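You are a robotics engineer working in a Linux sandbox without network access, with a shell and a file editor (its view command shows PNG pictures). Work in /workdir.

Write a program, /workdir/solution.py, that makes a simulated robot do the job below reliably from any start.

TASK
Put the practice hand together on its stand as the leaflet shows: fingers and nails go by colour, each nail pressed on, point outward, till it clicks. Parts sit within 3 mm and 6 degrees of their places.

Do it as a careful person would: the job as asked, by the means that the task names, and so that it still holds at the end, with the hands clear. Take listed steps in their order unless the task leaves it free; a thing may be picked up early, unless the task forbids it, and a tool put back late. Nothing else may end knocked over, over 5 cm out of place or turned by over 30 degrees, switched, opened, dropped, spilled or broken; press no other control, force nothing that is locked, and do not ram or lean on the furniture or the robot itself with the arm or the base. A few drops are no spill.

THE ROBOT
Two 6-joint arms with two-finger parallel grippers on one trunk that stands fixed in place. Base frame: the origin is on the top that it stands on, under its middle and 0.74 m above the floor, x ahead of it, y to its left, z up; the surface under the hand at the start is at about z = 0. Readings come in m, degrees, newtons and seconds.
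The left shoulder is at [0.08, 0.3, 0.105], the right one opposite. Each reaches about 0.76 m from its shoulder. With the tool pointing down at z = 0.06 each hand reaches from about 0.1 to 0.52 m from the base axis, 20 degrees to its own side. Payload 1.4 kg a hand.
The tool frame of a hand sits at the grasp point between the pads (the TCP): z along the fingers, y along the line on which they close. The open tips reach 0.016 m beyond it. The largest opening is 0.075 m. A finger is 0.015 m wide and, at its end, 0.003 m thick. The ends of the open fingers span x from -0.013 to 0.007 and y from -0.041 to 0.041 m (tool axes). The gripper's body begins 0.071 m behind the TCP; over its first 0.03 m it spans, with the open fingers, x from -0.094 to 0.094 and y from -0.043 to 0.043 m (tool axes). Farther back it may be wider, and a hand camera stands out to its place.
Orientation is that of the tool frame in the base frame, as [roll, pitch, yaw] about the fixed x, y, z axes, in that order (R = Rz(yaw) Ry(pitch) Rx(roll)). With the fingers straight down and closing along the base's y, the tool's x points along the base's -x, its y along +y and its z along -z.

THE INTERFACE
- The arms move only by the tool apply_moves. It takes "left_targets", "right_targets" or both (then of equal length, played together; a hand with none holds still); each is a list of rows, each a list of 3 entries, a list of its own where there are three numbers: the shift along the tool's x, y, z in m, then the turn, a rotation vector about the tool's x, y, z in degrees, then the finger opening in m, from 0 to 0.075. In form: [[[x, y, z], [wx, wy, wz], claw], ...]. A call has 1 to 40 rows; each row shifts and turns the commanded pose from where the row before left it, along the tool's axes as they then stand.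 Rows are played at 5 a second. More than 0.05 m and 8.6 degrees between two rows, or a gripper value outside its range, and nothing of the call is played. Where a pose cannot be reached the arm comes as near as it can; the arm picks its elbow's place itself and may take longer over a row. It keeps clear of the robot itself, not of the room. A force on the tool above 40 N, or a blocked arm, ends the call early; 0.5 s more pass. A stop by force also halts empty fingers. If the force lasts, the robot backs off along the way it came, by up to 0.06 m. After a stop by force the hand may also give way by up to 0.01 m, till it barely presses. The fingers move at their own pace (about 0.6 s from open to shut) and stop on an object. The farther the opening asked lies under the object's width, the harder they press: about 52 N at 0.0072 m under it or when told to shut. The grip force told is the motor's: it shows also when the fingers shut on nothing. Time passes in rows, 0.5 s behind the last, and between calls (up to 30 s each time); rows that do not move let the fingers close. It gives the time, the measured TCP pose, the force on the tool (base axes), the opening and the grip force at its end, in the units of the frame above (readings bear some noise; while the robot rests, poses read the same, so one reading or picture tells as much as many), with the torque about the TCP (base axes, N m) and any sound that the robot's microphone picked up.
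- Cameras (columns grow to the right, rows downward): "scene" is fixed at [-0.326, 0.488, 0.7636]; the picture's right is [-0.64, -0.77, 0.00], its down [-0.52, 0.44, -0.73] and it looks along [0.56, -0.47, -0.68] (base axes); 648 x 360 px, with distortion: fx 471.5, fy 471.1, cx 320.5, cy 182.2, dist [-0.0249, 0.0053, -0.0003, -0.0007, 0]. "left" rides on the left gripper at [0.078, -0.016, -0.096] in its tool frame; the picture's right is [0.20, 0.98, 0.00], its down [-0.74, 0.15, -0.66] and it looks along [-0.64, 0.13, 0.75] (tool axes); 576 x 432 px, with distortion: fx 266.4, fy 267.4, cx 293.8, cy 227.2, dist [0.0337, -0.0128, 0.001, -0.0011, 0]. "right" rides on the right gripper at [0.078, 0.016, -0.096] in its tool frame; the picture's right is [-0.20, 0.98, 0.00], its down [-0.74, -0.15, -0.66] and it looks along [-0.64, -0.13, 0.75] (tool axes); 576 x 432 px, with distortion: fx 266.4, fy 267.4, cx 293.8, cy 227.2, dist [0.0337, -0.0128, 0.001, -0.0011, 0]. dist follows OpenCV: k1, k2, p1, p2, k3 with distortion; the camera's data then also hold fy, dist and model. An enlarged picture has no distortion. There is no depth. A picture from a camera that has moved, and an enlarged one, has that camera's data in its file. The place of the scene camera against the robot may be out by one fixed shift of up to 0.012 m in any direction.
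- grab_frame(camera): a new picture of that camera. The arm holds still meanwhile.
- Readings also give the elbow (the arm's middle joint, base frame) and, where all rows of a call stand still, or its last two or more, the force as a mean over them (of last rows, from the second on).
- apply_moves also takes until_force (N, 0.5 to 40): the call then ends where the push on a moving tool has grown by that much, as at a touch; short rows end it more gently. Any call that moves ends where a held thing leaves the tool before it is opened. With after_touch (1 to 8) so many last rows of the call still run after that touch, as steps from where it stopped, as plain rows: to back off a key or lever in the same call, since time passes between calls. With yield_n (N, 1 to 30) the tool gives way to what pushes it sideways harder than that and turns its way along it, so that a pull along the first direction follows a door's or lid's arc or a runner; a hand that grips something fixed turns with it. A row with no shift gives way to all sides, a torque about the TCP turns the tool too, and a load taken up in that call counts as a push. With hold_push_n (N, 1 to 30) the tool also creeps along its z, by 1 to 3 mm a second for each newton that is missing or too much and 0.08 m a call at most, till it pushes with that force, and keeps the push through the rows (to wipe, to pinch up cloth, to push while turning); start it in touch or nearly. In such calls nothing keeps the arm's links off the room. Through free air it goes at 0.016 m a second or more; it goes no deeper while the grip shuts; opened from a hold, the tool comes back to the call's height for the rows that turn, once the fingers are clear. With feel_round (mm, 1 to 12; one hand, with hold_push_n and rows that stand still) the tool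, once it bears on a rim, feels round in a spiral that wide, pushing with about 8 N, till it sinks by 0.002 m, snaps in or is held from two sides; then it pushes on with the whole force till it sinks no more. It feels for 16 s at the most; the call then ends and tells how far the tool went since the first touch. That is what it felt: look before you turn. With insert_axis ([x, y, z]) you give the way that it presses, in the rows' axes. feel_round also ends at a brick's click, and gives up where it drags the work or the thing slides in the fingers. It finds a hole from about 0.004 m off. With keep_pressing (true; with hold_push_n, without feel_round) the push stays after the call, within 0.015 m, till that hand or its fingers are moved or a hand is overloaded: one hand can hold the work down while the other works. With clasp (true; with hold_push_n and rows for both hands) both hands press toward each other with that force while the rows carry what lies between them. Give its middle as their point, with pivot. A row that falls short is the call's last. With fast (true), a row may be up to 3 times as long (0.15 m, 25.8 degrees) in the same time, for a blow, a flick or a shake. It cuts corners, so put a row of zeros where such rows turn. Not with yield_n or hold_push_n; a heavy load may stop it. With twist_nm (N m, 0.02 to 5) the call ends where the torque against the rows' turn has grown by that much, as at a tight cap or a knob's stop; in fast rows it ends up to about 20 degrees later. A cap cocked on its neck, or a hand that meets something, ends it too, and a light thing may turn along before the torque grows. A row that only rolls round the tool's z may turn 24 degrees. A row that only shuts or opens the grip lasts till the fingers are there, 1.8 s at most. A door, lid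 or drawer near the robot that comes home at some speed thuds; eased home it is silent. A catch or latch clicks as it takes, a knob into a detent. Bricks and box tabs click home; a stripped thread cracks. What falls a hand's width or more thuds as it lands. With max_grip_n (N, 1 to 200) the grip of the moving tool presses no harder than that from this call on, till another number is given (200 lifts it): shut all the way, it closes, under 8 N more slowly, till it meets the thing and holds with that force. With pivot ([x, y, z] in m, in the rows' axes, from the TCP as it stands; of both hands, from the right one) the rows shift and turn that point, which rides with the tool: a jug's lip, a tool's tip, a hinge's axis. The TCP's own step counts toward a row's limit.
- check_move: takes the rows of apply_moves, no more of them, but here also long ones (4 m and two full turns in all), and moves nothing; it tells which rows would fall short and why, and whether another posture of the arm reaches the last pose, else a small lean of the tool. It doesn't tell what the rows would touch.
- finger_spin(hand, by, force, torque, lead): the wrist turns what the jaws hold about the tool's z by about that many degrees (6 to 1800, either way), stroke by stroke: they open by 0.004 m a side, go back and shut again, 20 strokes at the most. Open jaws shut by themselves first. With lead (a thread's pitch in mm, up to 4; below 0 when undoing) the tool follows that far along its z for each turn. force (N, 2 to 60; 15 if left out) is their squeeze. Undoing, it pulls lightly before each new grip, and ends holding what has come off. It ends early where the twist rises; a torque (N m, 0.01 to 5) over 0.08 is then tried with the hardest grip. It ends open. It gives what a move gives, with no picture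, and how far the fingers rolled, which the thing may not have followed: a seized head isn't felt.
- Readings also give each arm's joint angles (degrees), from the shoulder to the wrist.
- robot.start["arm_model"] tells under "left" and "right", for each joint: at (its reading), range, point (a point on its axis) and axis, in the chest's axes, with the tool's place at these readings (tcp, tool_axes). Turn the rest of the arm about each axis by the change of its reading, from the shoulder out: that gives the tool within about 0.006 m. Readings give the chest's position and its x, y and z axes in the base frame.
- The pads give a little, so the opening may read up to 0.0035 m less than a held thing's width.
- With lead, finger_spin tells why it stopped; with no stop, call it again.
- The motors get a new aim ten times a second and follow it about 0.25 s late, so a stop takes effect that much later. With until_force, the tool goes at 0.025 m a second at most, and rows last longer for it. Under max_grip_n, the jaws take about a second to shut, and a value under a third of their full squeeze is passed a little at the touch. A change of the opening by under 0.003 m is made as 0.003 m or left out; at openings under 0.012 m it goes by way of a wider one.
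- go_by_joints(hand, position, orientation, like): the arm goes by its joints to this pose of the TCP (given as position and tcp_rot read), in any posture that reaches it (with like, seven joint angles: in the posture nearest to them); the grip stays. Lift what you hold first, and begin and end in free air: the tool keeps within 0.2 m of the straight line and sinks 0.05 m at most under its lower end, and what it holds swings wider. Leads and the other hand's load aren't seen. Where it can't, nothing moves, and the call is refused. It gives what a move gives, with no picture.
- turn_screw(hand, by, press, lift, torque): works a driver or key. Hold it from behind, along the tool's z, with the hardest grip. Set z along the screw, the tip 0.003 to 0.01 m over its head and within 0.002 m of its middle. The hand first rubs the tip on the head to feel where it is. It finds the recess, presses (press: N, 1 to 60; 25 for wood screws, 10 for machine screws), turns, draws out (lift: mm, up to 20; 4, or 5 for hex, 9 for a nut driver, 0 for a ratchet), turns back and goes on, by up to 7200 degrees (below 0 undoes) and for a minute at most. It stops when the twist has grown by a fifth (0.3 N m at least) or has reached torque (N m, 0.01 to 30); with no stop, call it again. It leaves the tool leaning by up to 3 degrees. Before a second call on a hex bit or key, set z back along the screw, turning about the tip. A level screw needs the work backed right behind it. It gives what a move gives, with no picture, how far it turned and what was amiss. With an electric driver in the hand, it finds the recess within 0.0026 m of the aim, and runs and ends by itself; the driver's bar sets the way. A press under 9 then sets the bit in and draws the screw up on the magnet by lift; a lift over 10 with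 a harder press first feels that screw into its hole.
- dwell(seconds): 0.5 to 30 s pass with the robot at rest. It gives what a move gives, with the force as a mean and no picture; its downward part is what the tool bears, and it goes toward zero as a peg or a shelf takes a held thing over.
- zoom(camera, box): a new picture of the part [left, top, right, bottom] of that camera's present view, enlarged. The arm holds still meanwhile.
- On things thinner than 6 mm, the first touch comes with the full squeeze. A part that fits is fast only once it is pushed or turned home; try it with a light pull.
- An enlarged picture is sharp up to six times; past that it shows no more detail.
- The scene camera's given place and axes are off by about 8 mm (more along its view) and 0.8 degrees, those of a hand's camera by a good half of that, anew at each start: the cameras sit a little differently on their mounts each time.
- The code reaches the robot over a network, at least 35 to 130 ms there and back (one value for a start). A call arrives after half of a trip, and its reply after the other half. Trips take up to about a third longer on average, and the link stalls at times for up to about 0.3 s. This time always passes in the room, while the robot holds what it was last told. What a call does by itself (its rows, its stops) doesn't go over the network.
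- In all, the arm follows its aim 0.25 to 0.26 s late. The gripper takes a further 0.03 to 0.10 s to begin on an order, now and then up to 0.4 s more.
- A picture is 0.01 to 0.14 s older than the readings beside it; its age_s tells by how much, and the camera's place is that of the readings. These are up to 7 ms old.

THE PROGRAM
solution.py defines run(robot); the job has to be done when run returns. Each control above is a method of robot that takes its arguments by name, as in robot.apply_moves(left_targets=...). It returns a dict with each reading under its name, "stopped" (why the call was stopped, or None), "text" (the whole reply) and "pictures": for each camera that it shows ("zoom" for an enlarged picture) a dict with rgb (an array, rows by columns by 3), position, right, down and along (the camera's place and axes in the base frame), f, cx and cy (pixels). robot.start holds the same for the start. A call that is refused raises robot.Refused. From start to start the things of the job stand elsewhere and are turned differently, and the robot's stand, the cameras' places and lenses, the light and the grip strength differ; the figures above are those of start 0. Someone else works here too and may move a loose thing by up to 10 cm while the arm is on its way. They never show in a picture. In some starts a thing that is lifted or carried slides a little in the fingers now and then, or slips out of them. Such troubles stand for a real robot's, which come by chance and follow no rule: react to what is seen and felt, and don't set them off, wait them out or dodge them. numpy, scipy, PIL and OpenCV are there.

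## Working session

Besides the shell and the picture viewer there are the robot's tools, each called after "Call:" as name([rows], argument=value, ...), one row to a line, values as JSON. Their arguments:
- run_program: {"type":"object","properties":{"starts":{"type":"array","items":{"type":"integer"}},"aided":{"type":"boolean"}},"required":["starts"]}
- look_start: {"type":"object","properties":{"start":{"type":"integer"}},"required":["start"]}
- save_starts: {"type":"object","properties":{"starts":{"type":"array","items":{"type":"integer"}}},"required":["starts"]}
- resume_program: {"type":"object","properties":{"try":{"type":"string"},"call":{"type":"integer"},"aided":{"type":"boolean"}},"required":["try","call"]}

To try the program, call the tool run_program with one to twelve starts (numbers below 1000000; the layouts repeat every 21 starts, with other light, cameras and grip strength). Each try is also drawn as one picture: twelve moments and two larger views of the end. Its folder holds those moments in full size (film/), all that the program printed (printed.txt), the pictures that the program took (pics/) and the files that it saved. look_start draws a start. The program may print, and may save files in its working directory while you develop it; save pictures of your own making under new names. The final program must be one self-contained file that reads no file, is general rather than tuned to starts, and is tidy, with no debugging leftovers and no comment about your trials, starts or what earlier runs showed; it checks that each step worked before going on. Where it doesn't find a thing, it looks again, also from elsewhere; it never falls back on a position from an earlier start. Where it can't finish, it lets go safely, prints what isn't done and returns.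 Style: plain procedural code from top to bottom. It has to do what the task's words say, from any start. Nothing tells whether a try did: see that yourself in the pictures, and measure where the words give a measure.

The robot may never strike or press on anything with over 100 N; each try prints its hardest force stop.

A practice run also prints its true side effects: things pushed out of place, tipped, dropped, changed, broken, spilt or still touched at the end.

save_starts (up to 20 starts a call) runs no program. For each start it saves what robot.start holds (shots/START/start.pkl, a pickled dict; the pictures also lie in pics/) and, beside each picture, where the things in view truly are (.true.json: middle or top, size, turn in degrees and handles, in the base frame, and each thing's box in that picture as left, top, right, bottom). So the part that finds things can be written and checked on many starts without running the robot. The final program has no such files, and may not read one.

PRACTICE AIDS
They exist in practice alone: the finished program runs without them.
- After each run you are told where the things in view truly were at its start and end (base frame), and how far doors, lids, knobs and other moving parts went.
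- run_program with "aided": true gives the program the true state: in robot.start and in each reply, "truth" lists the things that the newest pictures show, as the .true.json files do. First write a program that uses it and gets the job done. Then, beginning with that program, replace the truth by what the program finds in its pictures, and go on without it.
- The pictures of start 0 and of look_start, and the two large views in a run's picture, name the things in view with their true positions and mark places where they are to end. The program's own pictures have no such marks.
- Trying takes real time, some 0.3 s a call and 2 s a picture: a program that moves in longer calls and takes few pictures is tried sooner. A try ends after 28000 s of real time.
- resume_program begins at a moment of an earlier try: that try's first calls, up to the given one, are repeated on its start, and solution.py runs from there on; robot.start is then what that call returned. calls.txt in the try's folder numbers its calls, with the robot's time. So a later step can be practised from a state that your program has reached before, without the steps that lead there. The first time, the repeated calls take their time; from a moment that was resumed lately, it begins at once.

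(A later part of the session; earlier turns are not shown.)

```bash
cd /workdir && ls && wc -l src/*.py && cat build.py && cat sol_dev.py && cat sl.sh
```

```text
__pycache__
ba1.py
ba2.py
ba3.py
ba4.py
ba5.py
ba6.py
build.py
cal1.py
cal2.py
col1.py
core.py
dev.py
e.py
e1.py
e2.py
ed.py
ex.py
f1.py
f2.py
g1.py
g2.py
hl1.py
hx.py
kin.py
lab.py
lf1.py
lf2.py
lg.sh
ls2.py
ls_truth.py
m_fing.py
m_nail.py
m_nail2.py
m_palm.py
m_palm2.py
m_stand.py
mock.py
mont.py
n1.py
n2.py
n3.py
n4.py
n5.py
off.py
p1.py
p2.py
p3.py
p4.py
p5.py
pics
pr1.py
r2.py
r_fing.py
refine.py
rp1.py
runs
shots
sl.sh
sol_chain.py
sol_dev.py
sol_palm.py
solution.py
src
src_033
src_037
src_040
src_041
src_old1
src_old2
src_old3
start0
sv1.py
t1.py
t10.py
t11.py
t2.py
t3.py
t4.py
t5.py
t6.py
t7.py
t8.py
t9.py
v
   137 src/10_geometry.py
   222 src/20_shapes.py
   100 src/30_arm.py
   125 src/40_filter.py
   279 src/50_seeing.py
   207 src/60_moving.py
   187 src/70_room.py
   124 src/74_spotting.py
   296 src/75_finding.py
   141 src/80_planning.py
   281 src/85_handling.py
   134 src/86_helping.py
    55 src/90_job.py
   176 src/95_run.py
  2464 total
import glob,sys
s=''.join(open(f).read() for f in sorted(glob.glob('/workdir/src/*.py'))).rstrip()+'\n'
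open('/workdir/v/all.py','w').write(s)
if len(sys.argv)>1:open(sys.argv[1],'w').write(s)
import sys; sys.path.insert(0,'/workdir')
import hx,traceback
def run(robot):
    try:hx.run(hx.Spy(robot))
    except Exception:hx.say('EXC',traceback.format_exc()[-1200:])
    hx.say('END calls',hx.H.calls,'cpu',hx.time.process_time())
#!/bin/bash
# very short logs: sl.sh run lines width starts...
r=$1;n=$2;w=$3;shift 3
for s in "$@"; do echo == $s; grep -av "] fit\|] snap\|CHECK\|] guessed\| force \|renewed\|peek\|] guesses\|] before\|] glimpse\|] shut" runs/${r}_start$s/log.txt | sed 's/seated False clicked False //; s/advance \([a-z ]*\) \[.*\] T/adv \1 T/; s/review \([a-z ]*\) \[[^]]*\]/rev/; s/np.float[0-9]*(\([^)]*\))/\1/g; s/  */ /g; s/\([0-9]\.[0-9]\)[0-9]*/\1/g; s/\[ /[/g; s/ \]/]/g' | cut -c1-$w | sed -n "${n}p"; done
```

```bash
cd /workdir && cat src/10_geometry.py src/20_shapes.py src/30_arm.py
```

```text
"""Put the practice hand together on its stand: palm, then fingers, then nails.

Poses are 4x4 matrices in metres. One Kalman filter holds the arms' joint errors, the
cameras' mounts and the poses of all things; every picture of a known shape refines it.
"""
from types import SimpleNamespace as Record

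import cv2
import numpy as np
from scipy.interpolate import PchipInterpolator
from scipy.linalg import block_diag
from scipy.ndimage import grey_dilation
from scipy.spatial import ConvexHull
from scipy.spatial.transform import Rotation

MM = 0.001
DEG = np.pi / 180
X, Y, Z = 0, 1, 2
UP = np.array([0.0, 0.0, 1.0])


class Setback(Exception):
    """A step did not go as planned. The job looks again and goes on from what it finds."""


# ---------------------------------------------------------------- geometry

def shift(x=0.0, y=0.0, z=0.0):
    x, y, z = np.broadcast_arrays(x, y, z)
    pose = np.tile(np.eye(4), x.shape + (1, 1))
    pose[..., :3, 3] = np.stack([x, y, z], -1)
    return pose


def spin(axis, angle):
    angle = np.asarray(angle, float)
    pose = np.tile(np.eye(4), angle.shape + (1, 1))
    a, b = (axis + 1) % 3, (axis + 2) % 3
    pose[..., a, a] = pose[..., b, b] = np.cos(angle)
    pose[..., b, a] = np.sin(angle)
    pose[..., a, b] = -pose[..., b, a]
    return pose


def frame(axes, origin):
    pose = np.eye(4)
    pose[:3, :3], pose[:3, 3] = axes, origin
    return pose


def inverse(pose):
    return np.linalg.inv(pose)


def carry(pose, points):
    """Points (n x 3) seen from the frame that the pose, or each of many poses, is given in."""
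    return np.asarray(points, float) @ np.swapaxes(pose[..., :3, :3], -1, -2) + pose[..., None, :3, 3]


def nudged(pose, step):
    """The pose shifted and turned about its own origin by a six-vector in the outer axes."""
    step = np.asarray(step, float)
    turn = Rotation.from_rotvec(step[..., 3:].reshape(-1, 3)).as_matrix().reshape(step.shape[:-1] + (3, 3))
    result = pose + np.zeros(step.shape[:-1] + (4, 4))
    result[..., :3, :3] = turn @ pose[..., :3, :3]
    result[..., :3, 3] += step[..., :3]
    return result


def step_between(start, end):
    """The six-vector that nudges start into end."""
    turn = end[..., :3, :3] @ np.swapaxes(start[..., :3, :3], -1, -2)
    turn = Rotation.from_matrix(turn.reshape(-1, 3, 3)).as_rotvec().reshape(turn.shape[:-2] + (3,))
    return np.concatenate([end[..., :3, 3] - start[..., :3, 3], turn], -1)


def raised(pose, height):
    return shift(z=height) @ pose


def heading(pose):
    """How far the pose's y axis is turned from the base's y axis, seen from above."""
    return np.arctan2(-pose[..., 0, 1], pose[..., 1, 1])


def length(vectors):
    return np.linalg.norm(vectors, axis=-1)


def dot(first, second):
    return (first * second).sum(-1, keepdims=True)


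def unit(vectors):
    return vectors / np.maximum(length(vectors), 1e-12)[..., None]


def combinations(*ranges):
    return [values.ravel() for values in np.meshgrid(*ranges, indexing="ij")]


def ring(x, y, z, radius, count=20):
    angles = np.arange(count) * 2 * np.pi / count
    return np.c_[x + radius * np.cos(angles), y + radius * np.sin(angles), np.full(count, z)]


def box(xs, ys, zs):
    return np.stack(combinations(xs, ys, zs), -1).astype(float)


def prism(corners, bottom, top):
    return np.array([(x, y, z) for x, y in np.asarray(corners)[:, :2] for z in (bottom, top)], float)


def solid(corners):
    """The faces of the convex hull of corners in mm, as rows of outward normal and offset in m."""
    return np.unique(ConvexHull(np.asarray(corners) * MM).equations.round(6), axis=0)


def gap_to(faces, points):
    """About how far points lie outside a solid; below zero inside it."""
    return (points @ faces[:, :3].T + faces[:, 3]).max(-1)


def gap_to_solids(solids, points):
    return np.min([gap_to(faces, points) for faces in solids], 0)


def hides(faces, eye, points, margin):
    """Whether a solid, grown by margin, lies between the eye and each point."""
    start = faces[:, :3] @ eye + faces[:, 3] - margin
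    slope = (points - eye) @ faces[:, :3].T
    reach = -start / np.where(np.abs(slope) < 1e-12, 1e-12, slope)
    enters = np.where(slope < 0, reach, 0).max(-1)
    leaves = np.where(slope >= 0, reach, np.inf).min(-1)
    return (enters < leaves) & (enters < 1)


# ---------------------------------------------------------------- shapes
# Sizes in this section are in mm. A shape has solids, for sight lines and clearance; marks, which
# are convex outlines that show in a picture as a step of a known tone; and probes, which are groups
# of points at which a sort of surface has to show (1) or must not show (-1).

COLOURS = ("red", "yellow", "green", "blue", "purple")
TONES = {"red": (2, -1, -1), "yellow": (1, 1, -2), "green": (-3, 2, 1), "blue": (-1, 0, 1),
         "purple": (1, -2, 1), "skin": (3, -1, -2), "dark": (-1, -1, -1), "bright": (1, 1, 1)}

PLATE_TOP = 12
PIN_TOP = 29
HOLDER_TOP = 5
POST_TOP = 20
PIN_MIDDLE = (8.5, -40.0)
HOLES = (-19.1, 19.1)
PALM_TOP = 21.1
WRIST_WIDTH = 47.9
DOTS = {"red": (-33.14, -1.46, 20.35), "yellow": (-26.42, 42.51, 20.1), "green": (-8.06, 47.89, 21.9),
        "blue": (10.03, 45.22, 21.9), "purple": (26.14, 35.76, 20.65)}
SOCKETS = {"red": (-45.2, 4.97, 62.2), "yellow": (-31.77, 55.55, 22.2), "green": (-9.13, 61.6, 4.5),
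           "blue": (13.03, 58.64, -12.8), "purple": (33.43, 47.48, -32.0)}
PALM_PINCHES = ((0, -62, 0, 45), (-21.4, 62.5, 13, 14), (2.3, 64, -4, 14), (24.7, 56.5, -22, 14),
                (-40.5, 53, 12, 5), (40.3, 45, -18, 4), (-50, -0.5, 52, 5), (-43.5, 14.5, 62, 6))
SOCKET_RADIUS = 6.9
SOCKET_MOUTH = 9.6
SLOT_PLACES = {"red": 46.0, "yellow": 66.1, "green": 75.3, "blue": 68.25, "purple": 52.0}
FINGER_WIDTHS = {"red": 17.8, "yellow": 17.3, "green": 17.3, "blue": 17.15, "purple": 16.4}
BED_TOP = 9.15
NAIL_TOP = 6.3
TAB_MIDDLE = -3.5
TAB_DEPTH = 5.8
TAB_WIDTH = 3
# The leaflet's panels: the middle of each, and its half sides.
PANELS = np.array([[(-134.3, 191.3), (41.6, -8.4), (13.1, 38.8)], [(-0.4, 188.1), (39, -7.7), (12.4, 36.4)],
                   [(133.7, 191), (42.3, -8.3), (12.8, 39.1)], [(-134.4, 58.8), (41.9, -8.3), (12.9, 38.9)],
                   [(-0.3, 71.1), (47.8, -9.2), (15.2, 45.3)], [(134, 64.5), (44.4, 0), (0, 52.3)]])


def mark(corners, sort, count, noise=0.1, keep=None):
    return Record(corners=np.asarray(corners, float) * MM, sort=sort, tone=unit(np.array(TONES[sort], float)),
                  count=count, noise=noise * MM, keep=keep)


def border(half_x, half_y, z, shares=(-0.85, -0.3, 0.3, 0.85)):
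    """Points along the sides of a level rectangle."""
    shares = np.array(shares)
    return np.vstack([box(half_x * shares, (-half_y, half_y), (z,)), box((-half_x, half_x), half_y * shares, (z,))])


def shape(solids, marks, probes=()):
    parts = [np.asarray(part, float) * MM for part in solids]
    corners = np.vstack(parts)
    size = length(np.ptp(corners, axis=0))
    filled = np.vstack([start + share * (part - start) for part in parts for start in part[::max(len(part) // 6, 1)]
                        for share in (0.25, 0.5, 0.75, 1)])
    filled = filled[np.argsort(filled[:, Z], kind="stable")]
    spaced = np.unique(np.round(filled / (size / 9)), axis=0, return_index=True)[1]
    probes = [Record(sort=sort, sign=sign, points=np.asarray(points, float) * MM) for sort, sign, points in probes]
    return Record(solids=[solid(part) for part in solids], parts=parts, marks=marks, probes=probes,
                  corners=corners[ConvexHull(corners).vertices], points=filled[spaced])


def middle_of(body):
    return (body.shape.corners.min(0) + body.shape.corners.max(0)) / 2


def radius_of(body):
    return length(body.shape.corners - middle_of(body)).max()


def stand_shape():
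    rim = np.vstack([ring(x, y, 0, 20) for x in (-87.5, 87.5) for y in (-106.5, 106.5)])
    plate = prism(rim, 0, PLATE_TOP - 0.5)
    x, y = PIN_MIDDLE
    pins = [box((x - 3.5, x + 3.5), (y + at - 3.5, y + at + 3.5), (PLATE_TOP, PIN_TOP - 2)) for at in HOLES]
    heads = [np.vstack([ring(x, y + at, PIN_TOP, 2.6), ring(x, y + at, PIN_TOP - 1.5, 4)]) for at in HOLES]
    return shape([plate] + pins, [mark(plate, "dark", 200, 0.6)] + [mark(head, "bright", 16, 0.3) for head in heads],
                 [("dark", 1, np.vstack([border(99, 118, PLATE_TOP), border(80, 100, PLATE_TOP)])),
                  ("dark", -1, np.vstack([border(118, 137, 6), border(135, 155, 6)]))])


def holder_shape():
    plate = box((-110, 110), (-22, 22), (0, HOLDER_TOP))
    places = [(x, TAB_MIDDLE, 0) for x in range(-88, 89, 44)]
    posts = [box((-4.5, 4.5), (-7.5, 7.5), (HOLDER_TOP, POST_TOP)) + place for place in places]
    slots = [mark(box((-1.95, 1.95), (-4.75, 4.75), (POST_TOP,)) + place, "dark", 10, 0.5) for place in places]
    return shape([plate] + posts, [mark(plate, "bright", 80, 0.6)] + slots,
                 [("bright", 1, border(104, 16, HOLDER_TOP)), ("table", 1, np.vstack([border(117, 29, 2), border(126, 38, 2)]))])


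def leaflet_shape():
    """A card that leans back on a foot, with its print toward -y."""
    card = [(x, y, z) for x in (-210, 210) for y, z in ((-96.5, 0), (96.5, 0), (54.5, 261.5), (58, 265))]

    def printed(panels, points):
        flat = (np.c_[np.ones(len(points)), points[:, :2]] @ PANELS[list(panels)]).reshape(-1, 2)
        return carry(shift(0, -96.5) @ spin(X, 60 * DEG), np.pad(flat, ((0, 0), (0, 1))))

    return shape([card], [mark(printed([k], border(1, 1, 0)), "dark", 24, 1.5) for k in range(6)],
                 [("dark", 1, printed((0, 4, 5), border(0.85, 0.85, 0, (-0.9, 0.9)))),
                  ("bright", 1, printed(range(6), border(1.2, 1.15, 0, (-0.6, 0.6))))])


def trunk_shape():
    """The robot's post, and the foot and plate of each arm."""
    post = [prism(ring(0, 0, 0, 24), 0, 900), prism(ring(0, 0, 0, 46), 0, 60)]
    feet = [prism(ring(60, y, 0, 45), 0, 110) for y in (-300, 300)]
    plates = [box((20, 100), (y - 102, y + 102), (0, 20)) for y in (-300, 300)]
    return shape(post + feet + plates, [])


def palm_shape(width=WRIST_WIDTH):
    """The palm is soft: it is as much narrower as its wrist is squeezed."""
    wrist = box((-22.3, 22.3), (-74.5, -30), (0, 18))
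    back = prism([(23, -33), (34, -21), (42, 50), (32, 57), (18, 65), (9, 68), (-5, 69), (-15, 68), (-30, 64), (-41, 59),
                  (-44, 46), (-42, 22), (-23, -33)], 0, 18)
    heel = prism([(-23, -33), (-56, 0), (-56, 5), (-51, 15), (-42, 20), (0, 0)], 0, 18)
    squeeze = (min(width / WRIST_WIDTH, 1), 1, 1)
    dots = [mark(ring(*DOTS[colour], 4.06) * squeeze, colour, 16) for colour in COLOURS]
    holes = [mark(ring(0, y, PALM_TOP, 4.5) * squeeze, "dark", 16, 0.2) for y in HOLES]
    inside = np.vstack([box((-14, 14), (-66, -45, -20), (18,)), box((-22, -8, 10, 24), (2, 28), (20,))])
    outside = prism([(0, -88), (-36, -68), (36, -68), (-38, -45), (38, -45), (-58, -18), (50, -15), (54, 15), (56, 45),
                     (-58, 38), (-45, 74), (0, 83), (38, 72)], 9, 9)
    return shape([part * squeeze for part in (wrist, back, heel)], dots + holes,
                 [("skin", 1, inside), ("skin", -1, outside), ("skin", -1, list(DOTS.values()))])


def finger_section(y, width, top, insets):
    levels = (0, 0.08, 0.25, 0.5, 0.7, 0.85, 0.95, 1)
    return [(side * (width / 2 - inset), y, level * top) for level, inset in zip(levels, insets) for side in (-1, 1)]


def finger_shape(colour, nail_pose=None):
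    """The origin lies under the ball's middle, with y toward the tip. A nail that has clicked on is part of it."""
    slot = SLOT_PLACES[colour]
    levels = ((0, 5.2), (2, 5.75), (5, 6.1), (8, 6.25), (10, 6.35), (12, 6.2), (14, 5.4), (15.3, 3.6), (16, 0.5))
    ball = np.vstack([ring(0, 0, z, radius, 24) for z, radius in levels])
    neck = box((-4.1, 4.1), (4, 16), (0, 12))
    rounded, flat = (2.2, 1, 0.2, 0, 0.33, 1.3, 2.95, 4.85), (1.8, 1.15, 0.4, 0, 0, 0, 0.13, 2.05)
    body = finger_section(16, FINGER_WIDTHS[colour], 15.35, rounded) + finger_section(slot - 10.5, 16.9, 15.35, rounded)
    nose = ((-10.5, 16.05), (3, 16.1), (7, 15.05), (9.5, 12.5), (11.1, 5.65))
    tip = [corner for y, width in nose for corner in finger_section(slot + y, width, BED_TOP, flat)]
    solids = [ball, neck, body, tip]
    marks = [mark(ball, colour, 32, 0.15, lambda at: at[:, Y] < 3.5 * MM),
             mark(body, "skin", 40, 0.25, lambda at: np.abs(at[:, Y] / MM - (slot + 5.5) / 2) < (slot - 30) / 2),
             mark(tip, "skin", 40, 0.15, lambda at: at[:, Y] > (slot - 9) * MM)]
    coloured, skin = [ring(0, 0, 8, 3, 5), (0, 9, 6)], [box((-4, 4), np.linspace(22, slot - 12, 3), (8,))]
    beside = [box((-17, 17), np.linspace(18, slot + 5, 4), (7,)), box((-4, 4), (-12, slot + 21), (6,))]
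    if nail_pose is None:
        marks.append(mark(box((-1.95, 1.95), (slot - 4.75, slot + 4.75), (BED_TOP - 0.3,)), "dark", 28))
        skin.append(box((-5, 5), (slot + 5,), (6,)))
    else:
        solids.append(carry(nail_pose, nail_shell(9, 7) * MM) / MM)
        marks.append(mark(carry(nail_pose, nail_shell(19, 13) * MM) / MM, colour, 72, 0.2))
        coloured.append(box((-3, 3), (slot, slot + 8), (12,)))
    return shape(solids, marks, [(colour, 1, np.vstack(coloured)), ("skin", 1, np.vstack(skin)), ("skin", -1, np.vstack(beside))])


def nail_shell(steps, arcs):
    """Points on a nail's shell. The origin is the middle of its rim, with y toward the point."""
    stations = (0, 0.04, 0.12, 0.3, 0.55, 0.75, 0.9, 1)
    half_widths = (2.32, 5.04, 6.94, 7.65, 7.67, 7.01, 5.47, 2.65)
    heights = (2.7, 4.91, 5.96, 6.37, 6.06, 5.73, 4.97, 2.97)
    along = (1 - np.cos(np.linspace(0, np.pi, steps)))[:, None] / 2
    around = np.linspace(-np.pi / 2, np.pi / 2, arcs)
    x = PchipInterpolator(stations, half_widths)(along) * np.sin(around)
    z = PchipInterpolator(stations, heights)(along) * np.abs(np.cos(around)) ** 0.65
    return np.stack(np.broadcast_arrays(x, 27.7 * (along - 0.5), z), -1).reshape(-1, 3)


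def nail_shape(colour):
    tab = box((-TAB_WIDTH / 2, TAB_WIDTH / 2), (TAB_MIDDLE - 4.2, TAB_MIDDLE + 4.2), (-TAB_DEPTH, 2))
    return shape([nail_shell(9, 7), tab], [mark(nail_shell(19, 13), colour, 72, 0.12)],
                 [(colour, 1, np.vstack([ring(0, 0, 3, 1, 10) * (size, 2.1 * size, 1) for size in (2.5, 5)])),
                  (colour, -1, np.vstack([ring(0, 0, 3, 1, 12) * (size, size + 6.5, 1) for size in (11, 16)]))])


def seat_on_stand():
    return shift(PIN_MIDDLE[X] * MM, PIN_MIDDLE[Y] * MM, PLATE_TOP * MM)


def seat_on_palm(colour):
    x, y, angle = SOCKETS[colour]
    return shift(x * MM, y * MM) @ spin(Z, angle * DEG)


def seat_on_finger(colour):
    return shift(0, (SLOT_PLACES[colour] - TAB_MIDDLE) * MM, BED_TOP * MM)


# A jaw's outline in the tool frame, as x, distance from its inner face, and z: down the outer
# edge on the camera's side, round the tip, and back up the slanted edge.
JAW_OUTLINE = np.array([(7.77, 15.38, -34), (7.48, 10.52, -22), (7.24, 7.13, -13.25), (6.93, 5.52, -3),
                        (7.07, 2.33, 13.96), (6, 0, 14.47), (-5.2, -0.19, 13.74), (-26.9, 0.54, -11),
                        (-48.35, 2.11, -35)])
JAW_SLICES = ((14.3, -5, 2.3), (-3, -20, 5.5), (-13, -29, 7.2), (-34, -48, 15.4), (-71, -80, 24))
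JAW_FRONT = 7.2
TIP = np.array([0, 0, 15.5]) * MM
WIDE_OPEN = 0.075
HOUSING = box((-94, 6), (-43, 43), (-130, -71))
GRIPPER_POINTS = np.vstack([box(np.linspace(-94, 6, 7), np.linspace(-45, 45, 7), (-71,)),
                            box((-94, -69, -44, -19, 6), (-45, -22, 0, 22, 45), (-105,)),
                            box((30, 55), (-20, 0, 20), (-110,)), box((68, 91), (-34, -17, 0, 17, 34), (-82,)),
                            box((108,), (-34, -17, 0, 17, 34), (-101, -115))]) * MM


def jaw_solids(opening):
    """The gripper's housing, and each jaw as a stack of wedges."""
    return [solid(HOUSING)] + [solid([(x, side * (opening / 2 / MM + y), z) for z, back, thick in pair
                                      for x in (back, JAW_FRONT) for y in (0, thick)])
                               for side in (-1, 1) for pair in zip(JAW_SLICES, JAW_SLICES[1:])]


def jaw_points(opening):
    """Points round both jaws, closest together at their ends."""
    depths, backs, thicknesses = np.array(JAW_SLICES[::-1], float).T
    levels = ((TIP[Z] / MM, 4), (11.5, 2), (7, 3), (2, 2), (-4, 3), (-12, 2), (-22, 3), (-34, 2), (-52, 3))
    jaw = np.array([(x, y, z) for z, count in levels for x in np.linspace(np.interp(z, depths, backs), JAW_FRONT, count)
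                    for y in (0, np.interp(z, depths, thicknesses))]) * MM + np.multiply.outer(opening, [(0, 0.5, 0)])
    return np.concatenate([jaw, jaw * (1, -1, 1)], -2)


# ---------------------------------------------------------------- arm model

UPPER_ARM = 0.264
FOREARM = (0.245, 0.06)
WRIST = 0.074
SHOULDER_OUT = 0.02
SHOULDER_HEIGHT = 0.105
FLANGE = spin(Y, np.pi / 2) @ shift(0.044, 0, 0.1663)
JOINT_LOW = np.array([-140, -22, 29, -84, -82, -114]) * DEG
JOINT_HIGH = np.array([140, 105, 142, 84, 82, 114]) * DEG
JOINT_RESERVE = 3 * DEG
LOOKOUT = np.array([0, -10, 70, 80, 0, 0]) * DEG
PERCH = np.array([0, -10, 48, 80, 0, 0]) * DEG
DOWN = spin(Y, np.pi)
LINK_RADIUS = 0.05
STIFFNESS = np.array([80, 80, 80, 10, 10, 10])
MASSES = (1.47, 0.98, 0.47, 0.40, 0.5)
# By joint: its give per N m of load, the play that the load takes up, the play that it trails by,
# how far its aim usually leads it, the band round that in which friction holds it, and the spread
# of its fixed and of its passing error.
GIVE = np.array([0, 0.05, 0, 0.37, 0.38, 0]) * DEG
LOADED_PLAY = np.array([0, 0, 0, 0.1, 0.12, 0]) * DEG
TRAILING_PLAY = np.array([0.17, 0.03, 0.02, 0.02, 0.05, 0.03]) * DEG
USUAL_LEAD = np.array([0, -0.1, -0.3, 0.2, 0, 0]) * DEG
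FRICTION_BAND = np.array([0.2, 0.55, 0.35, 0.3, 0.37, 0.29]) * DEG
BIAS_SPREAD = np.array([0.7, 0.8, 0.9, 2.5, 1.8, 2.5]) * DEG
SLACK_SPREAD = np.array([0.06, 0.04, 0.05, 0.1, 0.1, 0.2]) * DEG
USUAL_FOOTING = np.array([0, 0, -1.2 * MM, 0, -0.74 * DEG, 0])
FOOTING_SPREAD = np.array([15 * MM, 2.5 * MM, 3 * MM, 0.4 * DEG, 0.4 * DEG, 0])


def links(base, q):
    """The frames of shoulder, elbow, wrist, neck and tool at joint angles q (... x 6)."""
    q = np.moveaxis(np.asarray(q), -1, 0)
    shoulder = base @ spin(Z, q[0]) @ shift(SHOULDER_OUT) @ spin(Y, q[1])
    elbow = shoulder @ shift(z=UPPER_ARM) @ spin(Y, q[2] - np.pi / 2)
    wrist = elbow @ shift(FOREARM[0], 0, FOREARM[1]) @ spin(Y, q[3])
    neck = wrist @ shift(WRIST) @ spin(Z, -q[4])
    return shoulder, elbow, wrist, neck, neck @ spin(X, q[5]) @ FLANGE


def joints_for(base, tool):
    """Joint angles that put the tool at a pose, or at each of many; NaN where it is too far."""
    neck = inverse(base) @ tool @ inverse(FLANGE)
    out = neck[..., :3, 3]
    swing = np.arctan2(out[..., Y], out[..., X])
    axes = spin(Z, -swing) @ neck
    pitch = np.arctan2(-axes[..., 2, 0], axes[..., 0, 0])
    pitch = np.where(pitch < -np.pi / 2, pitch + 2 * np.pi, pitch)
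    radius = length(out[..., :2]) - SHOULDER_OUT - WRIST * np.cos(pitch)
    height = out[..., Z] + WRIST * np.sin(pitch)
    forearm = np.hypot(*FOREARM)
    cosine = (radius ** 2 + height ** 2 - UPPER_ARM ** 2 - forearm ** 2) / (2 * UPPER_ARM * forearm)
    bend = np.where(np.abs(cosine) < 1, np.arccos(np.clip(cosine, -1, 1)), np.nan)
    lean = np.arctan2(radius, height) - np.arctan2(forearm * np.sin(bend), UPPER_ARM + forearm * np.cos(bend))
    elbow = bend + np.arctan2(FOREARM[1], FOREARM[0])
    return np.stack([swing, lean, elbow, pitch + np.pi / 2 - lean - elbow,
                     np.arcsin(np.clip(-axes[..., 1, 0], -1, 1)),
                     np.arctan2(-axes[..., 1, 2], axes[..., 1, 1])], -1)


def joint_room(q):
    """How far the tightest joint is from its limit; below zero beyond it."""
    return np.nan_to_num(np.minimum(q - JOINT_LOW, JOINT_HIGH - q).min(-1), nan=-1.0)


def droop(base, q):
    """How far each joint gives under the arm's own weight."""
    shoulder, elbow, wrist, neck, tool = links(base, q)
    places = [pose[..., :3, 3] for pose in (shoulder, elbow, wrist, neck)]
    middles = [(places[0] + places[1]) / 2, (places[1] + places[2]) / 2, 0.2 * places[2] + 0.8 * places[3],
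               places[3] + 0.01 * tool[..., :3, Z], places[3] + 0.08 * tool[..., :3, Z]]
    axes = [shoulder[..., :3, Y]] * 3 + [-neck[..., :3, Z]]
    torques = np.zeros(np.shape(q))
    for joint, (place, axis) in enumerate(zip(places, axes)):
        lever = sum(mass * (middle - place) for mass, middle in zip(MASSES[joint:], middles[joint:]))
        torques[..., joint + 1] = (np.cross(lever, (0, 0, -9.81)) * axis).sum(-1)
    return GIVE * torques + LOADED_PLAY * np.tanh(torques / 0.05)


def joint_errors(arm, q, errors):
    """True minus read joint angles. An arm's errors are six biases, six slacks and a nudge of its base."""
    return errors[..., :6] + errors[..., 6:12] + droop(arm.base, q) + TRAILING_PLAY * arm.play


def true_links(arm, q, errors=None):
    """Where an arm's links truly are when its joints read q."""
    errors = arm.errors if errors is None else errors
    return links(nudged(arm.base, errors[..., 12:]), q + joint_errors(arm, q, errors))


def tool_pose(arm, errors=None):
    return true_links(arm, arm.q, errors)[-1]


def readings_for(arm, tool):
    """What the joints have to read for the tool truly to be at a pose."""
    q = joints_for(nudged(arm.base, arm.errors[12:]), tool)
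    return q - joint_errors(arm, q, arm.errors)
```

```bash
cd /workdir && cat src/40_filter.py src/50_seeing.py
```

```text
# ---------------------------------------------------------------- what is known, and how well

def claim_slots(job, spreads):
    """Make room in the filter for more unknowns."""
    first = len(job.covariance)
    job.covariance = np.pad(job.covariance, (0, len(spreads)))
    slots = np.arange(first, first + len(spreads))
    job.covariance[slots, slots] = np.square(spreads)
    return slots


def new_body(job, name, kind, form=None, colour=None):
    """Something with a pose: in the base frame, or in the tool frame while a hand has it."""
    body = Record(name=name, kind=kind, shape=form, colour=colour, pose=None, hand=None, seen=False, likeness=0.0,
                  seated=False, clicked=False, parent=None, seat=None, slots=claim_slots(job, np.zeros(6)))
    job.bodies.append(body)
    return body


def spread(x, y, z, about_x, about_y, about_z):
    """Standard deviations of a pose, given in mm and degrees."""
    return np.array([x * MM, y * MM, z * MM, about_x * DEG, about_y * DEG, about_z * DEG])


def certainty(*deviations):
    """The information matrix for standard deviations of a pose in mm and degrees."""
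    return np.diag(spread(*deviations) ** -2)


def assume(job, body, pose, spreads, hand=None):
    """Forget what was known of a body's pose and begin anew from a guess."""
    body.pose, body.hand = pose, hand
    job.covariance[body.slots, :] = job.covariance[:, body.slots] = 0
    job.covariance[body.slots, body.slots] = np.square(spreads)


def loosen(job, body, spreads, about=None):
    """Allow that a body has shifted, and turned about its origin or about a point in its outer frame."""
    changes = np.diag(spreads)
    if about is not None:
        changes[:, :3] += np.cross(changes[:, 3:], body.pose[:3, 3] - about)
    job.covariance[np.ix_(body.slots, body.slots)] += changes.T @ changes


def place_of(body, changes=None):
    """A body's pose in the base frame, if need be for each row of changes to the unknowns."""
    pose = body.pose if changes is None else nudged(body.pose, changes[..., body.slots])
    if body.hand is None:
        return pose
    errors = None if changes is None else body.hand.errors + changes[..., body.hand.slots]
    return tool_pose(body.hand, errors) @ pose


def slopes_of(job, pose_for):
    """A pose that depends on the unknowns, and its slopes by them (6 x unknowns)."""
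    poses = pose_for(np.vstack([np.zeros(len(job.covariance)), 1e-6 * np.eye(len(job.covariance))]))
    return poses[0], step_between(poses[0], poses[1:]).T / 1e-6


def rebase(job, body, pose_for, spreads, hand=None):
    """Give a body a pose that follows from other unknowns, keeping the ties between them."""
    pose, slopes = slopes_of(job, pose_for)
    ties = slopes @ job.covariance
    job.covariance[body.slots, :] = ties
    job.covariance[:, body.slots] = ties.T
    job.covariance[np.ix_(body.slots, body.slots)] = ties @ slopes.T + np.diag(np.square(spreads))
    body.pose, body.hand = pose, hand


def attach(job, body, arm, spreads):
    rebase(job, body, lambda changes: inverse(place_of(arm.jaws, changes)) @ place_of(body, changes), spreads, arm)
    arm.load = body


def detach(job, arm, spreads):
    body, arm.load = arm.load, None
    body.seen = False
    if body.kind == "palm":
        body.shape = palm_shape()
    rebase(job, body, lambda changes: place_of(body, changes), spreads)


def sighting(job, camera, body):
    """A body's expected pose before a camera, with its slopes and covariance."""
    pose, slopes = slopes_of(job, lambda changes: inverse(place_of(camera, changes)) @ place_of(body, changes))
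    return pose, slopes, slopes @ job.covariance @ slopes.T + 1e-12 * np.eye(6)


def apply_changes(job, changes):
    for arm in job.arms:
        arm.errors = arm.errors + changes[arm.slots]
    for body in job.bodies:
        if body.pose is not None:
            body.pose = nudged(body.pose, changes[body.slots])


def learn(job, camera, body, seen, information):
    """Take in a body's pose before a camera, known with this information matrix."""
    total = np.zeros(len(job.covariance))
    for _ in range(3):
        expected, slopes, prior = sighting(job, camera, body)
        gain = job.covariance @ slopes.T @ np.linalg.solve(np.eye(6) + information @ prior, information)
        changes = gain @ (step_between(expected, seen) + slopes @ total) - total
        apply_changes(job, changes)
        total += changes
    job.covariance -= gain @ slopes @ job.covariance
    job.covariance = (job.covariance + job.covariance.T) / 2


def note_joints(job, arm, path):
    """Follow an arm along read joint angles; what was learnt of its slack fades as it moves."""
    path = np.vstack([arm.q, path])
    for turns in np.diff(path, axis=0):
        arm.play = np.clip(arm.play - turns / (0.15 * DEG), -1, 1)
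    moved = np.maximum(np.abs(path - arm.q).max(0) - 0.06 * DEG, 0)
    kept = np.exp(-moved / (4 * DEG) - moved.sum() / (60 * DEG))
    slots = arm.slots[6:12]
    arm.errors[6:12] *= kept
    job.covariance[slots, :] *= kept[:, None]
    job.covariance[:, slots] *= kept
    job.covariance[slots, slots] += (1 - kept ** 2) * SLACK_SPREAD ** 2
    job.covariance[arm.slots[:6], arm.slots[:6]] += (0.015 * DEG) ** 2 * moved.sum()
    arm.q = path[-1]


# ---------------------------------------------------------------- pictures

def picture_pose(picture):
    left, _, right = np.linalg.svd(np.array([picture["right"], picture["down"], picture["along"]]).T)
    return frame(left @ right, picture["position"])


def take_view(job, camera, window=None):
    """An undistorted picture of a window of a camera's view, or of all of it."""
    window = [0, 0, *camera.size] if window is None else window
    reply = listen(job, job.robot.zoom(camera=camera.name, box=[int(round(edge)) for edge in window]))
    picture = reply["pictures"]["zoom"]
    if camera.hand:
        read = picture_pose(picture) @ inverse(camera.nominal)
        note_joints(job, camera.hand, joints_for(camera.hand.base, read))
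    image = cv2.GaussianBlur(picture["rgb"].astype(np.float32) / 255, (0, 0), 0.7)
    return Record(camera=camera, image=image, focal=picture["f"], centre=np.array([picture["cx"], picture["cy"]]),
                  size=np.array(image.shape[1::-1]), pose=place_of(camera))


def project(lens, points):
    """Pixels of points that are given in the frame of a camera or view."""
    return points[..., :2] / np.maximum(points[..., 2:], 1e-3) * lens.focal + lens.centre


def pixels_of(view, points):
    return project(view, carry(inverse(view.pose), points))


def within(lens, pixels, border=2):
    return ((pixels > border) & (pixels < lens.size - 1 - border)).all(-1)


def view_of(job, camera, points, margin):
    """A picture enlarged on points in the base frame, with a margin in m round them."""
    seen = carry(inverse(place_of(camera)), points)
    pixels = np.clip(project(camera, seen), 0, camera.size)
    low, high = pixels.min(0), pixels.max(0)
    border = margin * camera.focal / max(seen[:, Z].mean(), 0.05)
    half = camera.size / 2 * np.clip(((high - low + 2 * border) / camera.size).max(), 1 / 6, 1)
    middle = np.clip((low + high) / 2, half, camera.size - half)
    return take_view(job, camera, [*(middle - half), *(middle + half)])


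def sample(image, pixels):
    """An image's values at any array of pixel places."""
    flat = pixels.reshape(-1, 2).astype(np.float32)
    padded = np.pad(flat, ((0, -len(flat) % 1024), (0, 0))).reshape(-1, 1024, 2)
    values = cv2.remap(image, padded, None, cv2.INTER_LINEAR, borderMode=cv2.BORDER_REPLICATE)
    return values.reshape((-1,) + image.shape[2:])[:len(flat)].reshape(pixels.shape[:-1] + image.shape[2:])


def wide_view(job, camera, tiles):
    """All of a camera's view, put together from so many enlarged pictures a side."""
    view = Record(camera=camera, focal=camera.focal * tiles, centre=(camera.centre + 0.5) * tiles - 0.5,
                  size=camera.size.astype(int) * tiles)
    view.image = np.zeros((*view.size[::-1], 3), np.float32)
    for corner in np.stack(combinations(range(tiles), range(tiles)), -1):
        window = np.clip(np.r_[corner - 0.03, corner + 1.03] / tiles, 0, 1) * np.tile(camera.size, 2)
        tile = take_view(job, camera, window)
        scale = view.focal / tile.focal
        cv2.warpAffine(tile.image, np.c_[scale * np.eye(2), view.centre - scale * tile.centre], view.size.tolist(),
                       view.image, cv2.INTER_LINEAR, cv2.BORDER_TRANSPARENT)
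    view.pose = place_of(camera)
    return view


def solids_of(body):
    return jaw_solids(body.hand.opening) if body.kind == "jaws" else body.shape.solids


def in_sight(job, eye, points, ignored=(), margin=0.4 * MM):
    """Whether no known thing lies between an eye and each point, all in the base frame."""
    clear = np.ones(len(points), bool)
    for body in job.bodies:
        if body.kind == "camera" or body.pose is None or any(body is other for other in ignored):
            continue
        back = inverse(place_of(body))
        local_eye, local = carry(back, [eye])[0], carry(back, points)
        short = local + unit(local_eye - local) * (1.2 * MM + 3 * margin)
        for faces in solids_of(body):
            clear &= ~hides(faces, local_eye, short, margin)
    return clear


# ---------------------------------------------------------------- fitting shapes to pictures

def hull_outline(view, pose, part):
    """Evenly spaced points round a mark's outline, in the body's frame, and their outward normals."""
    pixels = project(view, carry(pose, part.corners))
    order = cv2.convexHull(pixels.astype(np.float32), returnPoints=False)[:, 0]
    following = np.roll(order, -1)
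    sides = pixels[following] - pixels[order]
    ends = np.cumsum(length(sides))
    places = (np.arange(part.count) + 0.5) / part.count * ends[-1]
    side = np.searchsorted(ends, places)
    share = 1 - (ends[side] - places) / np.maximum(length(sides[side]), 1e-9)
    depths = carry(pose, part.corners)[:, Z]
    near, far = depths[order[side]], depths[following[side]]
    share = (share * near / (share * near + (1 - share) * far))[:, None]
    points = part.corners[order[side]] * (1 - share) + part.corners[following[side]] * share
    kept = part.keep(points) if part.keep else np.ones(len(points), bool)
    return points[kept], unit(sides[side][kept, ::-1] * (1, -1))


def jaw_outline(view, pose, arm):
    counts = (5, 4, 4, 8, 2, 4, 7, 7)
    points, ahead = [], []
    for side in (-1, 1):
        corners = JAW_OUTLINE * MM * (1, side, 1) + (0, side * arm.opening / 2, 0)
        face_shows = arm.opening > 0.03 and arm.opening / 2 - side * arm.camera.nominal[Y, 3] > 0.012
        for start, end, count in zip(corners, corners[1:], counts if face_shows else counts[:5]):
            points += [start + (end - start) * (k + 0.5) / count for k in range(count)]
            ahead += [unit(end - start) * 0.1 * MM] * count
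    points = np.array(points)
    along = unit(project(view, carry(pose, points + ahead)) - project(view, carry(pose, points)))
    return points, along[:, ::-1] * (1, -1)


def outline(job, view, body, pose):
    """The points of a body's marks that should show in a view, with normal, tone and noise of each."""
    if body.kind == "jaws":
        points, normals = jaw_outline(view, pose, body.hand)
        tones, noise = np.zeros((len(points), 3)), np.full(len(points), 0.15 * MM)
        shows = np.ones(len(points), bool)
    else:
        parts = [hull_outline(view, pose, part) for part in body.shape.marks]
        counts = [len(part[0]) for part in parts]
        points, normals = (np.vstack(column) for column in zip(*parts))
        tones = np.repeat([part.tone for part in body.shape.marks], counts, 0)
        noise = np.repeat([part.noise for part in body.shape.marks], counts)
        eye = inverse(pose)[:3, 3]
        shows = in_sight(job, view.pose[:3, 3], carry(view.pose @ pose, points), [body])
        for faces in body.shape.solids:
            shows &= ~hides(faces, eye, points + unit(eye - points) * MM, -0.5 * MM)
    seen = carry(pose, points)
    shows &= within(view, project(view, seen), 4) & (seen[:, Z] > 0.03)
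    return Record(points=points[shows], normals=normals[shows], tones=tones[shows], noise=noise[shows])


def find_edges(view, pixels, line, reach):
    """For each outline point, how far along its normal the best fitting edge lies, and its strength."""
    stride = max(0.5, reach.max() / 24)
    offsets = np.arange(-reach.max() - 2 * stride, reach.max() + 2.5 * stride, stride)
    across = pixels[:, None] + offsets[:, None] * line.normals[:, None]
    along = line.normals[:, None, ::-1] * (1, -1)
    profiles = sum(sample(view.image, across + side * along) for side in (-1.5, 0, 1.5)) / 3
    inner, outer, offsets = profiles[:, :-4], profiles[:, 4:], offsets[2:-2]
    ratio = np.log((inner + 0.04) / (outer + 0.04))
    match = (unit(ratio) * line.tones[:, None]).sum(-1)
    match = np.where(line.tones.any(-1)[:, None], np.clip(3 * match - 0.2, 0, 1), 1)
    strength = length(np.sqrt(inner + 0.02) - np.sqrt(outer + 0.02)) * match
    favoured = strength * np.exp(-0.7 * (offsets / reach[:, None]) ** 2) * (np.abs(offsets) <= reach[:, None])
    best = np.clip(favoured.argmax(1), 1, len(offsets) - 2)
    before, peak, after = (strength[np.arange(len(best)), best + k] for k in (-1, 0, 1))
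    fine = np.clip((before - after) / np.minimum(2 * (before - 2 * peak + after), -1e-6), -1, 1)
    return offsets[best] + stride * fine, peak


def pixel_slopes(view, pose, points):
    """Pixels of a body's points and their slopes by a nudge of its pose (points x 2 x 6)."""
    pixels = project(view, carry(nudged(pose, np.vstack([np.zeros(6), 1e-6 * np.eye(6)])), points))
    return pixels[0], np.moveaxis(pixels[1:] - pixels[0], 0, -1) / 1e-6


def best_offset(view, pixels, line, radius):
    """The shift in the picture, up to a radius, that lays an outline best on edges."""
    stride = max(1.0, radius / 14)
    shifts = np.stack(combinations(*[np.arange(-radius, radius + stride, stride)] * 2), -1)
    image = np.log(cv2.GaussianBlur(view.image, (0, 0), stride) + 0.04)
    places, out = pixels + shifts[:, None], (1 + stride) * line.normals
    ratio = sample(image, places - out) - sample(image, places + out)
    steps = np.where(line.tones.any(-1), (ratio * line.tones).sum(-1), length(ratio))
    score = np.clip(steps, -0.1, 0.4).mean(1) * np.exp(-0.15 * (length(shifts) / radius) ** 2)
    return shifts[score.argmax()]


def fit_outline(job, view, body, expected, prior, start=None):
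    """Fit a body's pose before the camera to the edges in a view, within what was expected."""
    pose, pull = expected if start is None else start, np.linalg.inv(prior)
    line = outline(job, view, body, pose)
    if len(line.points) < 12:
        return None
    if start is None:
        pixels, slopes = pixel_slopes(view, pose, line.points)
        middle = slopes.mean(0)
        scatter = middle @ prior @ middle.T
        offset = best_offset(view, pixels, line, np.clip(3.5 * np.sqrt(np.linalg.eigvalsh(scatter)[-1]), 4, 90))
        pose = nudged(pose, prior @ middle.T @ np.linalg.solve(scatter + np.eye(2), offset))
    for reach in (2.5, 1.6, 1.0, 0.7, 0.5, 0.5):
        line = outline(job, view, body, pose)
        if len(line.points) < 12:
            return None
        scale = view.focal / carry(pose, line.points)[:, Z]
        noise = np.hypot(line.noise * scale, 0.4)
        pixels = project(view, carry(pose, line.points))
        offsets, strength = find_edges(view, pixels, line, np.maximum(reach * MM * scale, 3 * noise))
        targets = pixels + offsets[:, None] * line.normals
        trust = np.clip((strength - 0.015) / 0.05, 0, 1)
        for _ in range(3):
            pixels, slopes = pixel_slopes(view, pose, line.points)
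            slopes = (slopes * line.normals[..., None]).sum(1)
            misses = ((targets - pixels) * line.normals).sum(1)
            weights = trust / (1 + (misses / (noise * 4 * reach)) ** 2) ** 2 / noise ** 2 / 4
            # A blurred edge may lie a little inside or outside the true one, all round alike.
            shared = weights @ slopes / (weights.sum() + (body.kind == "jaws") * 1e9 + 1 / 0.5 ** 2)
            information = (slopes - shared).T @ (weights[:, None] * slopes)
            urge = (slopes - shared).T @ (weights * misses)
            pose = nudged(pose, np.linalg.solve(information + pull, urge - pull @ step_between(expected, pose)))
    away = step_between(expected, pose)
    information = information + 1e-4 * pull
    agree = (trust > 0.25) & (np.abs(misses) < 2.5 * noise)
    return Record(pose=pose, information=information, seen=nudged(pose, np.linalg.solve(information, pull @ away)),
                  surprise=np.sqrt(away @ pull @ away), match=agree.mean(), count=agree.sum(), middle=carry(pose, line.points).mean(0),
                  quality=np.mean(trust * np.exp(-0.5 * (misses / noise) ** 2)))


def tempered(fit):
    """A fit's information, with the errors that no number of edge points averages out."""
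    sight = unit(fit.middle)
    errors = np.diag(spread(0.1, 0.1, 0.1, 0.25, 0.25, 0.25))
    errors[:, :3] += np.cross(errors[:, 3:], fit.pose[:3, 3] - fit.middle)
    errors = np.vstack([errors, np.r_[0.006 * length(fit.middle) * sight, 0, 0, 0]])
    return np.linalg.solve(np.eye(6) + fit.information @ errors.T @ errors, fit.information)


def observe(job, view, body, least_match=0.55):
    """Look for a body in a view where it is expected; if it is there, learn from it."""
    view.pose = place_of(view.camera)
    expected, _, prior = sighting(job, view.camera, body)
    fit = fit_outline(job, view, body, expected, prior)
    if fit is None or fit.match < least_match or fit.surprise > 10 * fit.match:
        return False
    if fit.surprise > 4:
        loosen(job, body, (fit.surprise - 4) * (spread(1, 1, 1, 1, 1, 1) if body.hand else spread(1.5, 1.5, 0, 0, 0, 0.7)))
    learn(job, view.camera, body, fit.seen, tempered(fit))
    view.pose = place_of(view.camera)
    return True


def corners_of(body):
    return carry(place_of(body), body.shape.corners)


def doubt_of(job, camera, body):
    """How far off a body may be from where a camera expects it, in m."""
    return np.sqrt(np.trace(sighting(job, camera, body)[2][:2, :2]))


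def marks_in_view(job, camera, body):
    view = Record(**{**vars(camera), "pose": place_of(camera)})
    return outline(job, view, body, inverse(view.pose) @ place_of(body))


def look_at(job, camera, body, **limits):
    """Take a picture of those marks of a body that should show, and learn from it if they do."""
    marks = marks_in_view(job, camera, body).points
    points = carry(place_of(body), marks) if len(marks) >= 12 else corners_of(body)
    return observe(job, view_of(job, camera, points, 5 * MM + 3 * doubt_of(job, camera, body)), body, **limits)


def calibrate_camera(job, arm):
    """Find where a hand's camera sits, from how its own jaws look at three openings."""
    window = np.array([0.26, 0.28, 0.76, 0.78]) * np.tile(arm.camera.size, 2)
    for opening in (0.02, 0.045, WIDE_OPEN):
        set_opening(job, arm, opening)
        view = take_view(job, arm.camera, window)
        expected, _, prior = sighting(job, arm.camera, arm.jaws)
        line = outline(job, view, arm.jaws, expected)
        span = np.linspace(-1, 1, 25) * np.clip(3 * np.sqrt(np.trace(prior[:3, :3]) / 3), 1.5 * MM, 16 * MM)
        trials = shift(*combinations(span, span, span)) @ expected
        image = cv2.GaussianBlur(np.sqrt(view.image.mean(2)), (0, 0), 2.5)
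        pixels = project(view, carry(trials, line.points))
        steps = np.abs(sample(image, pixels + 4 * line.normals) - sample(image, pixels - 4 * line.normals))
        fit = fit_outline(job, view, arm.jaws, expected, prior, trials[np.minimum(steps, 0.15).sum(1).argmax()])
        if fit and fit.match > 0.6 and fit.surprise < 6:
            learn(job, arm.camera, arm.jaws, fit.seen, fit.information)
```

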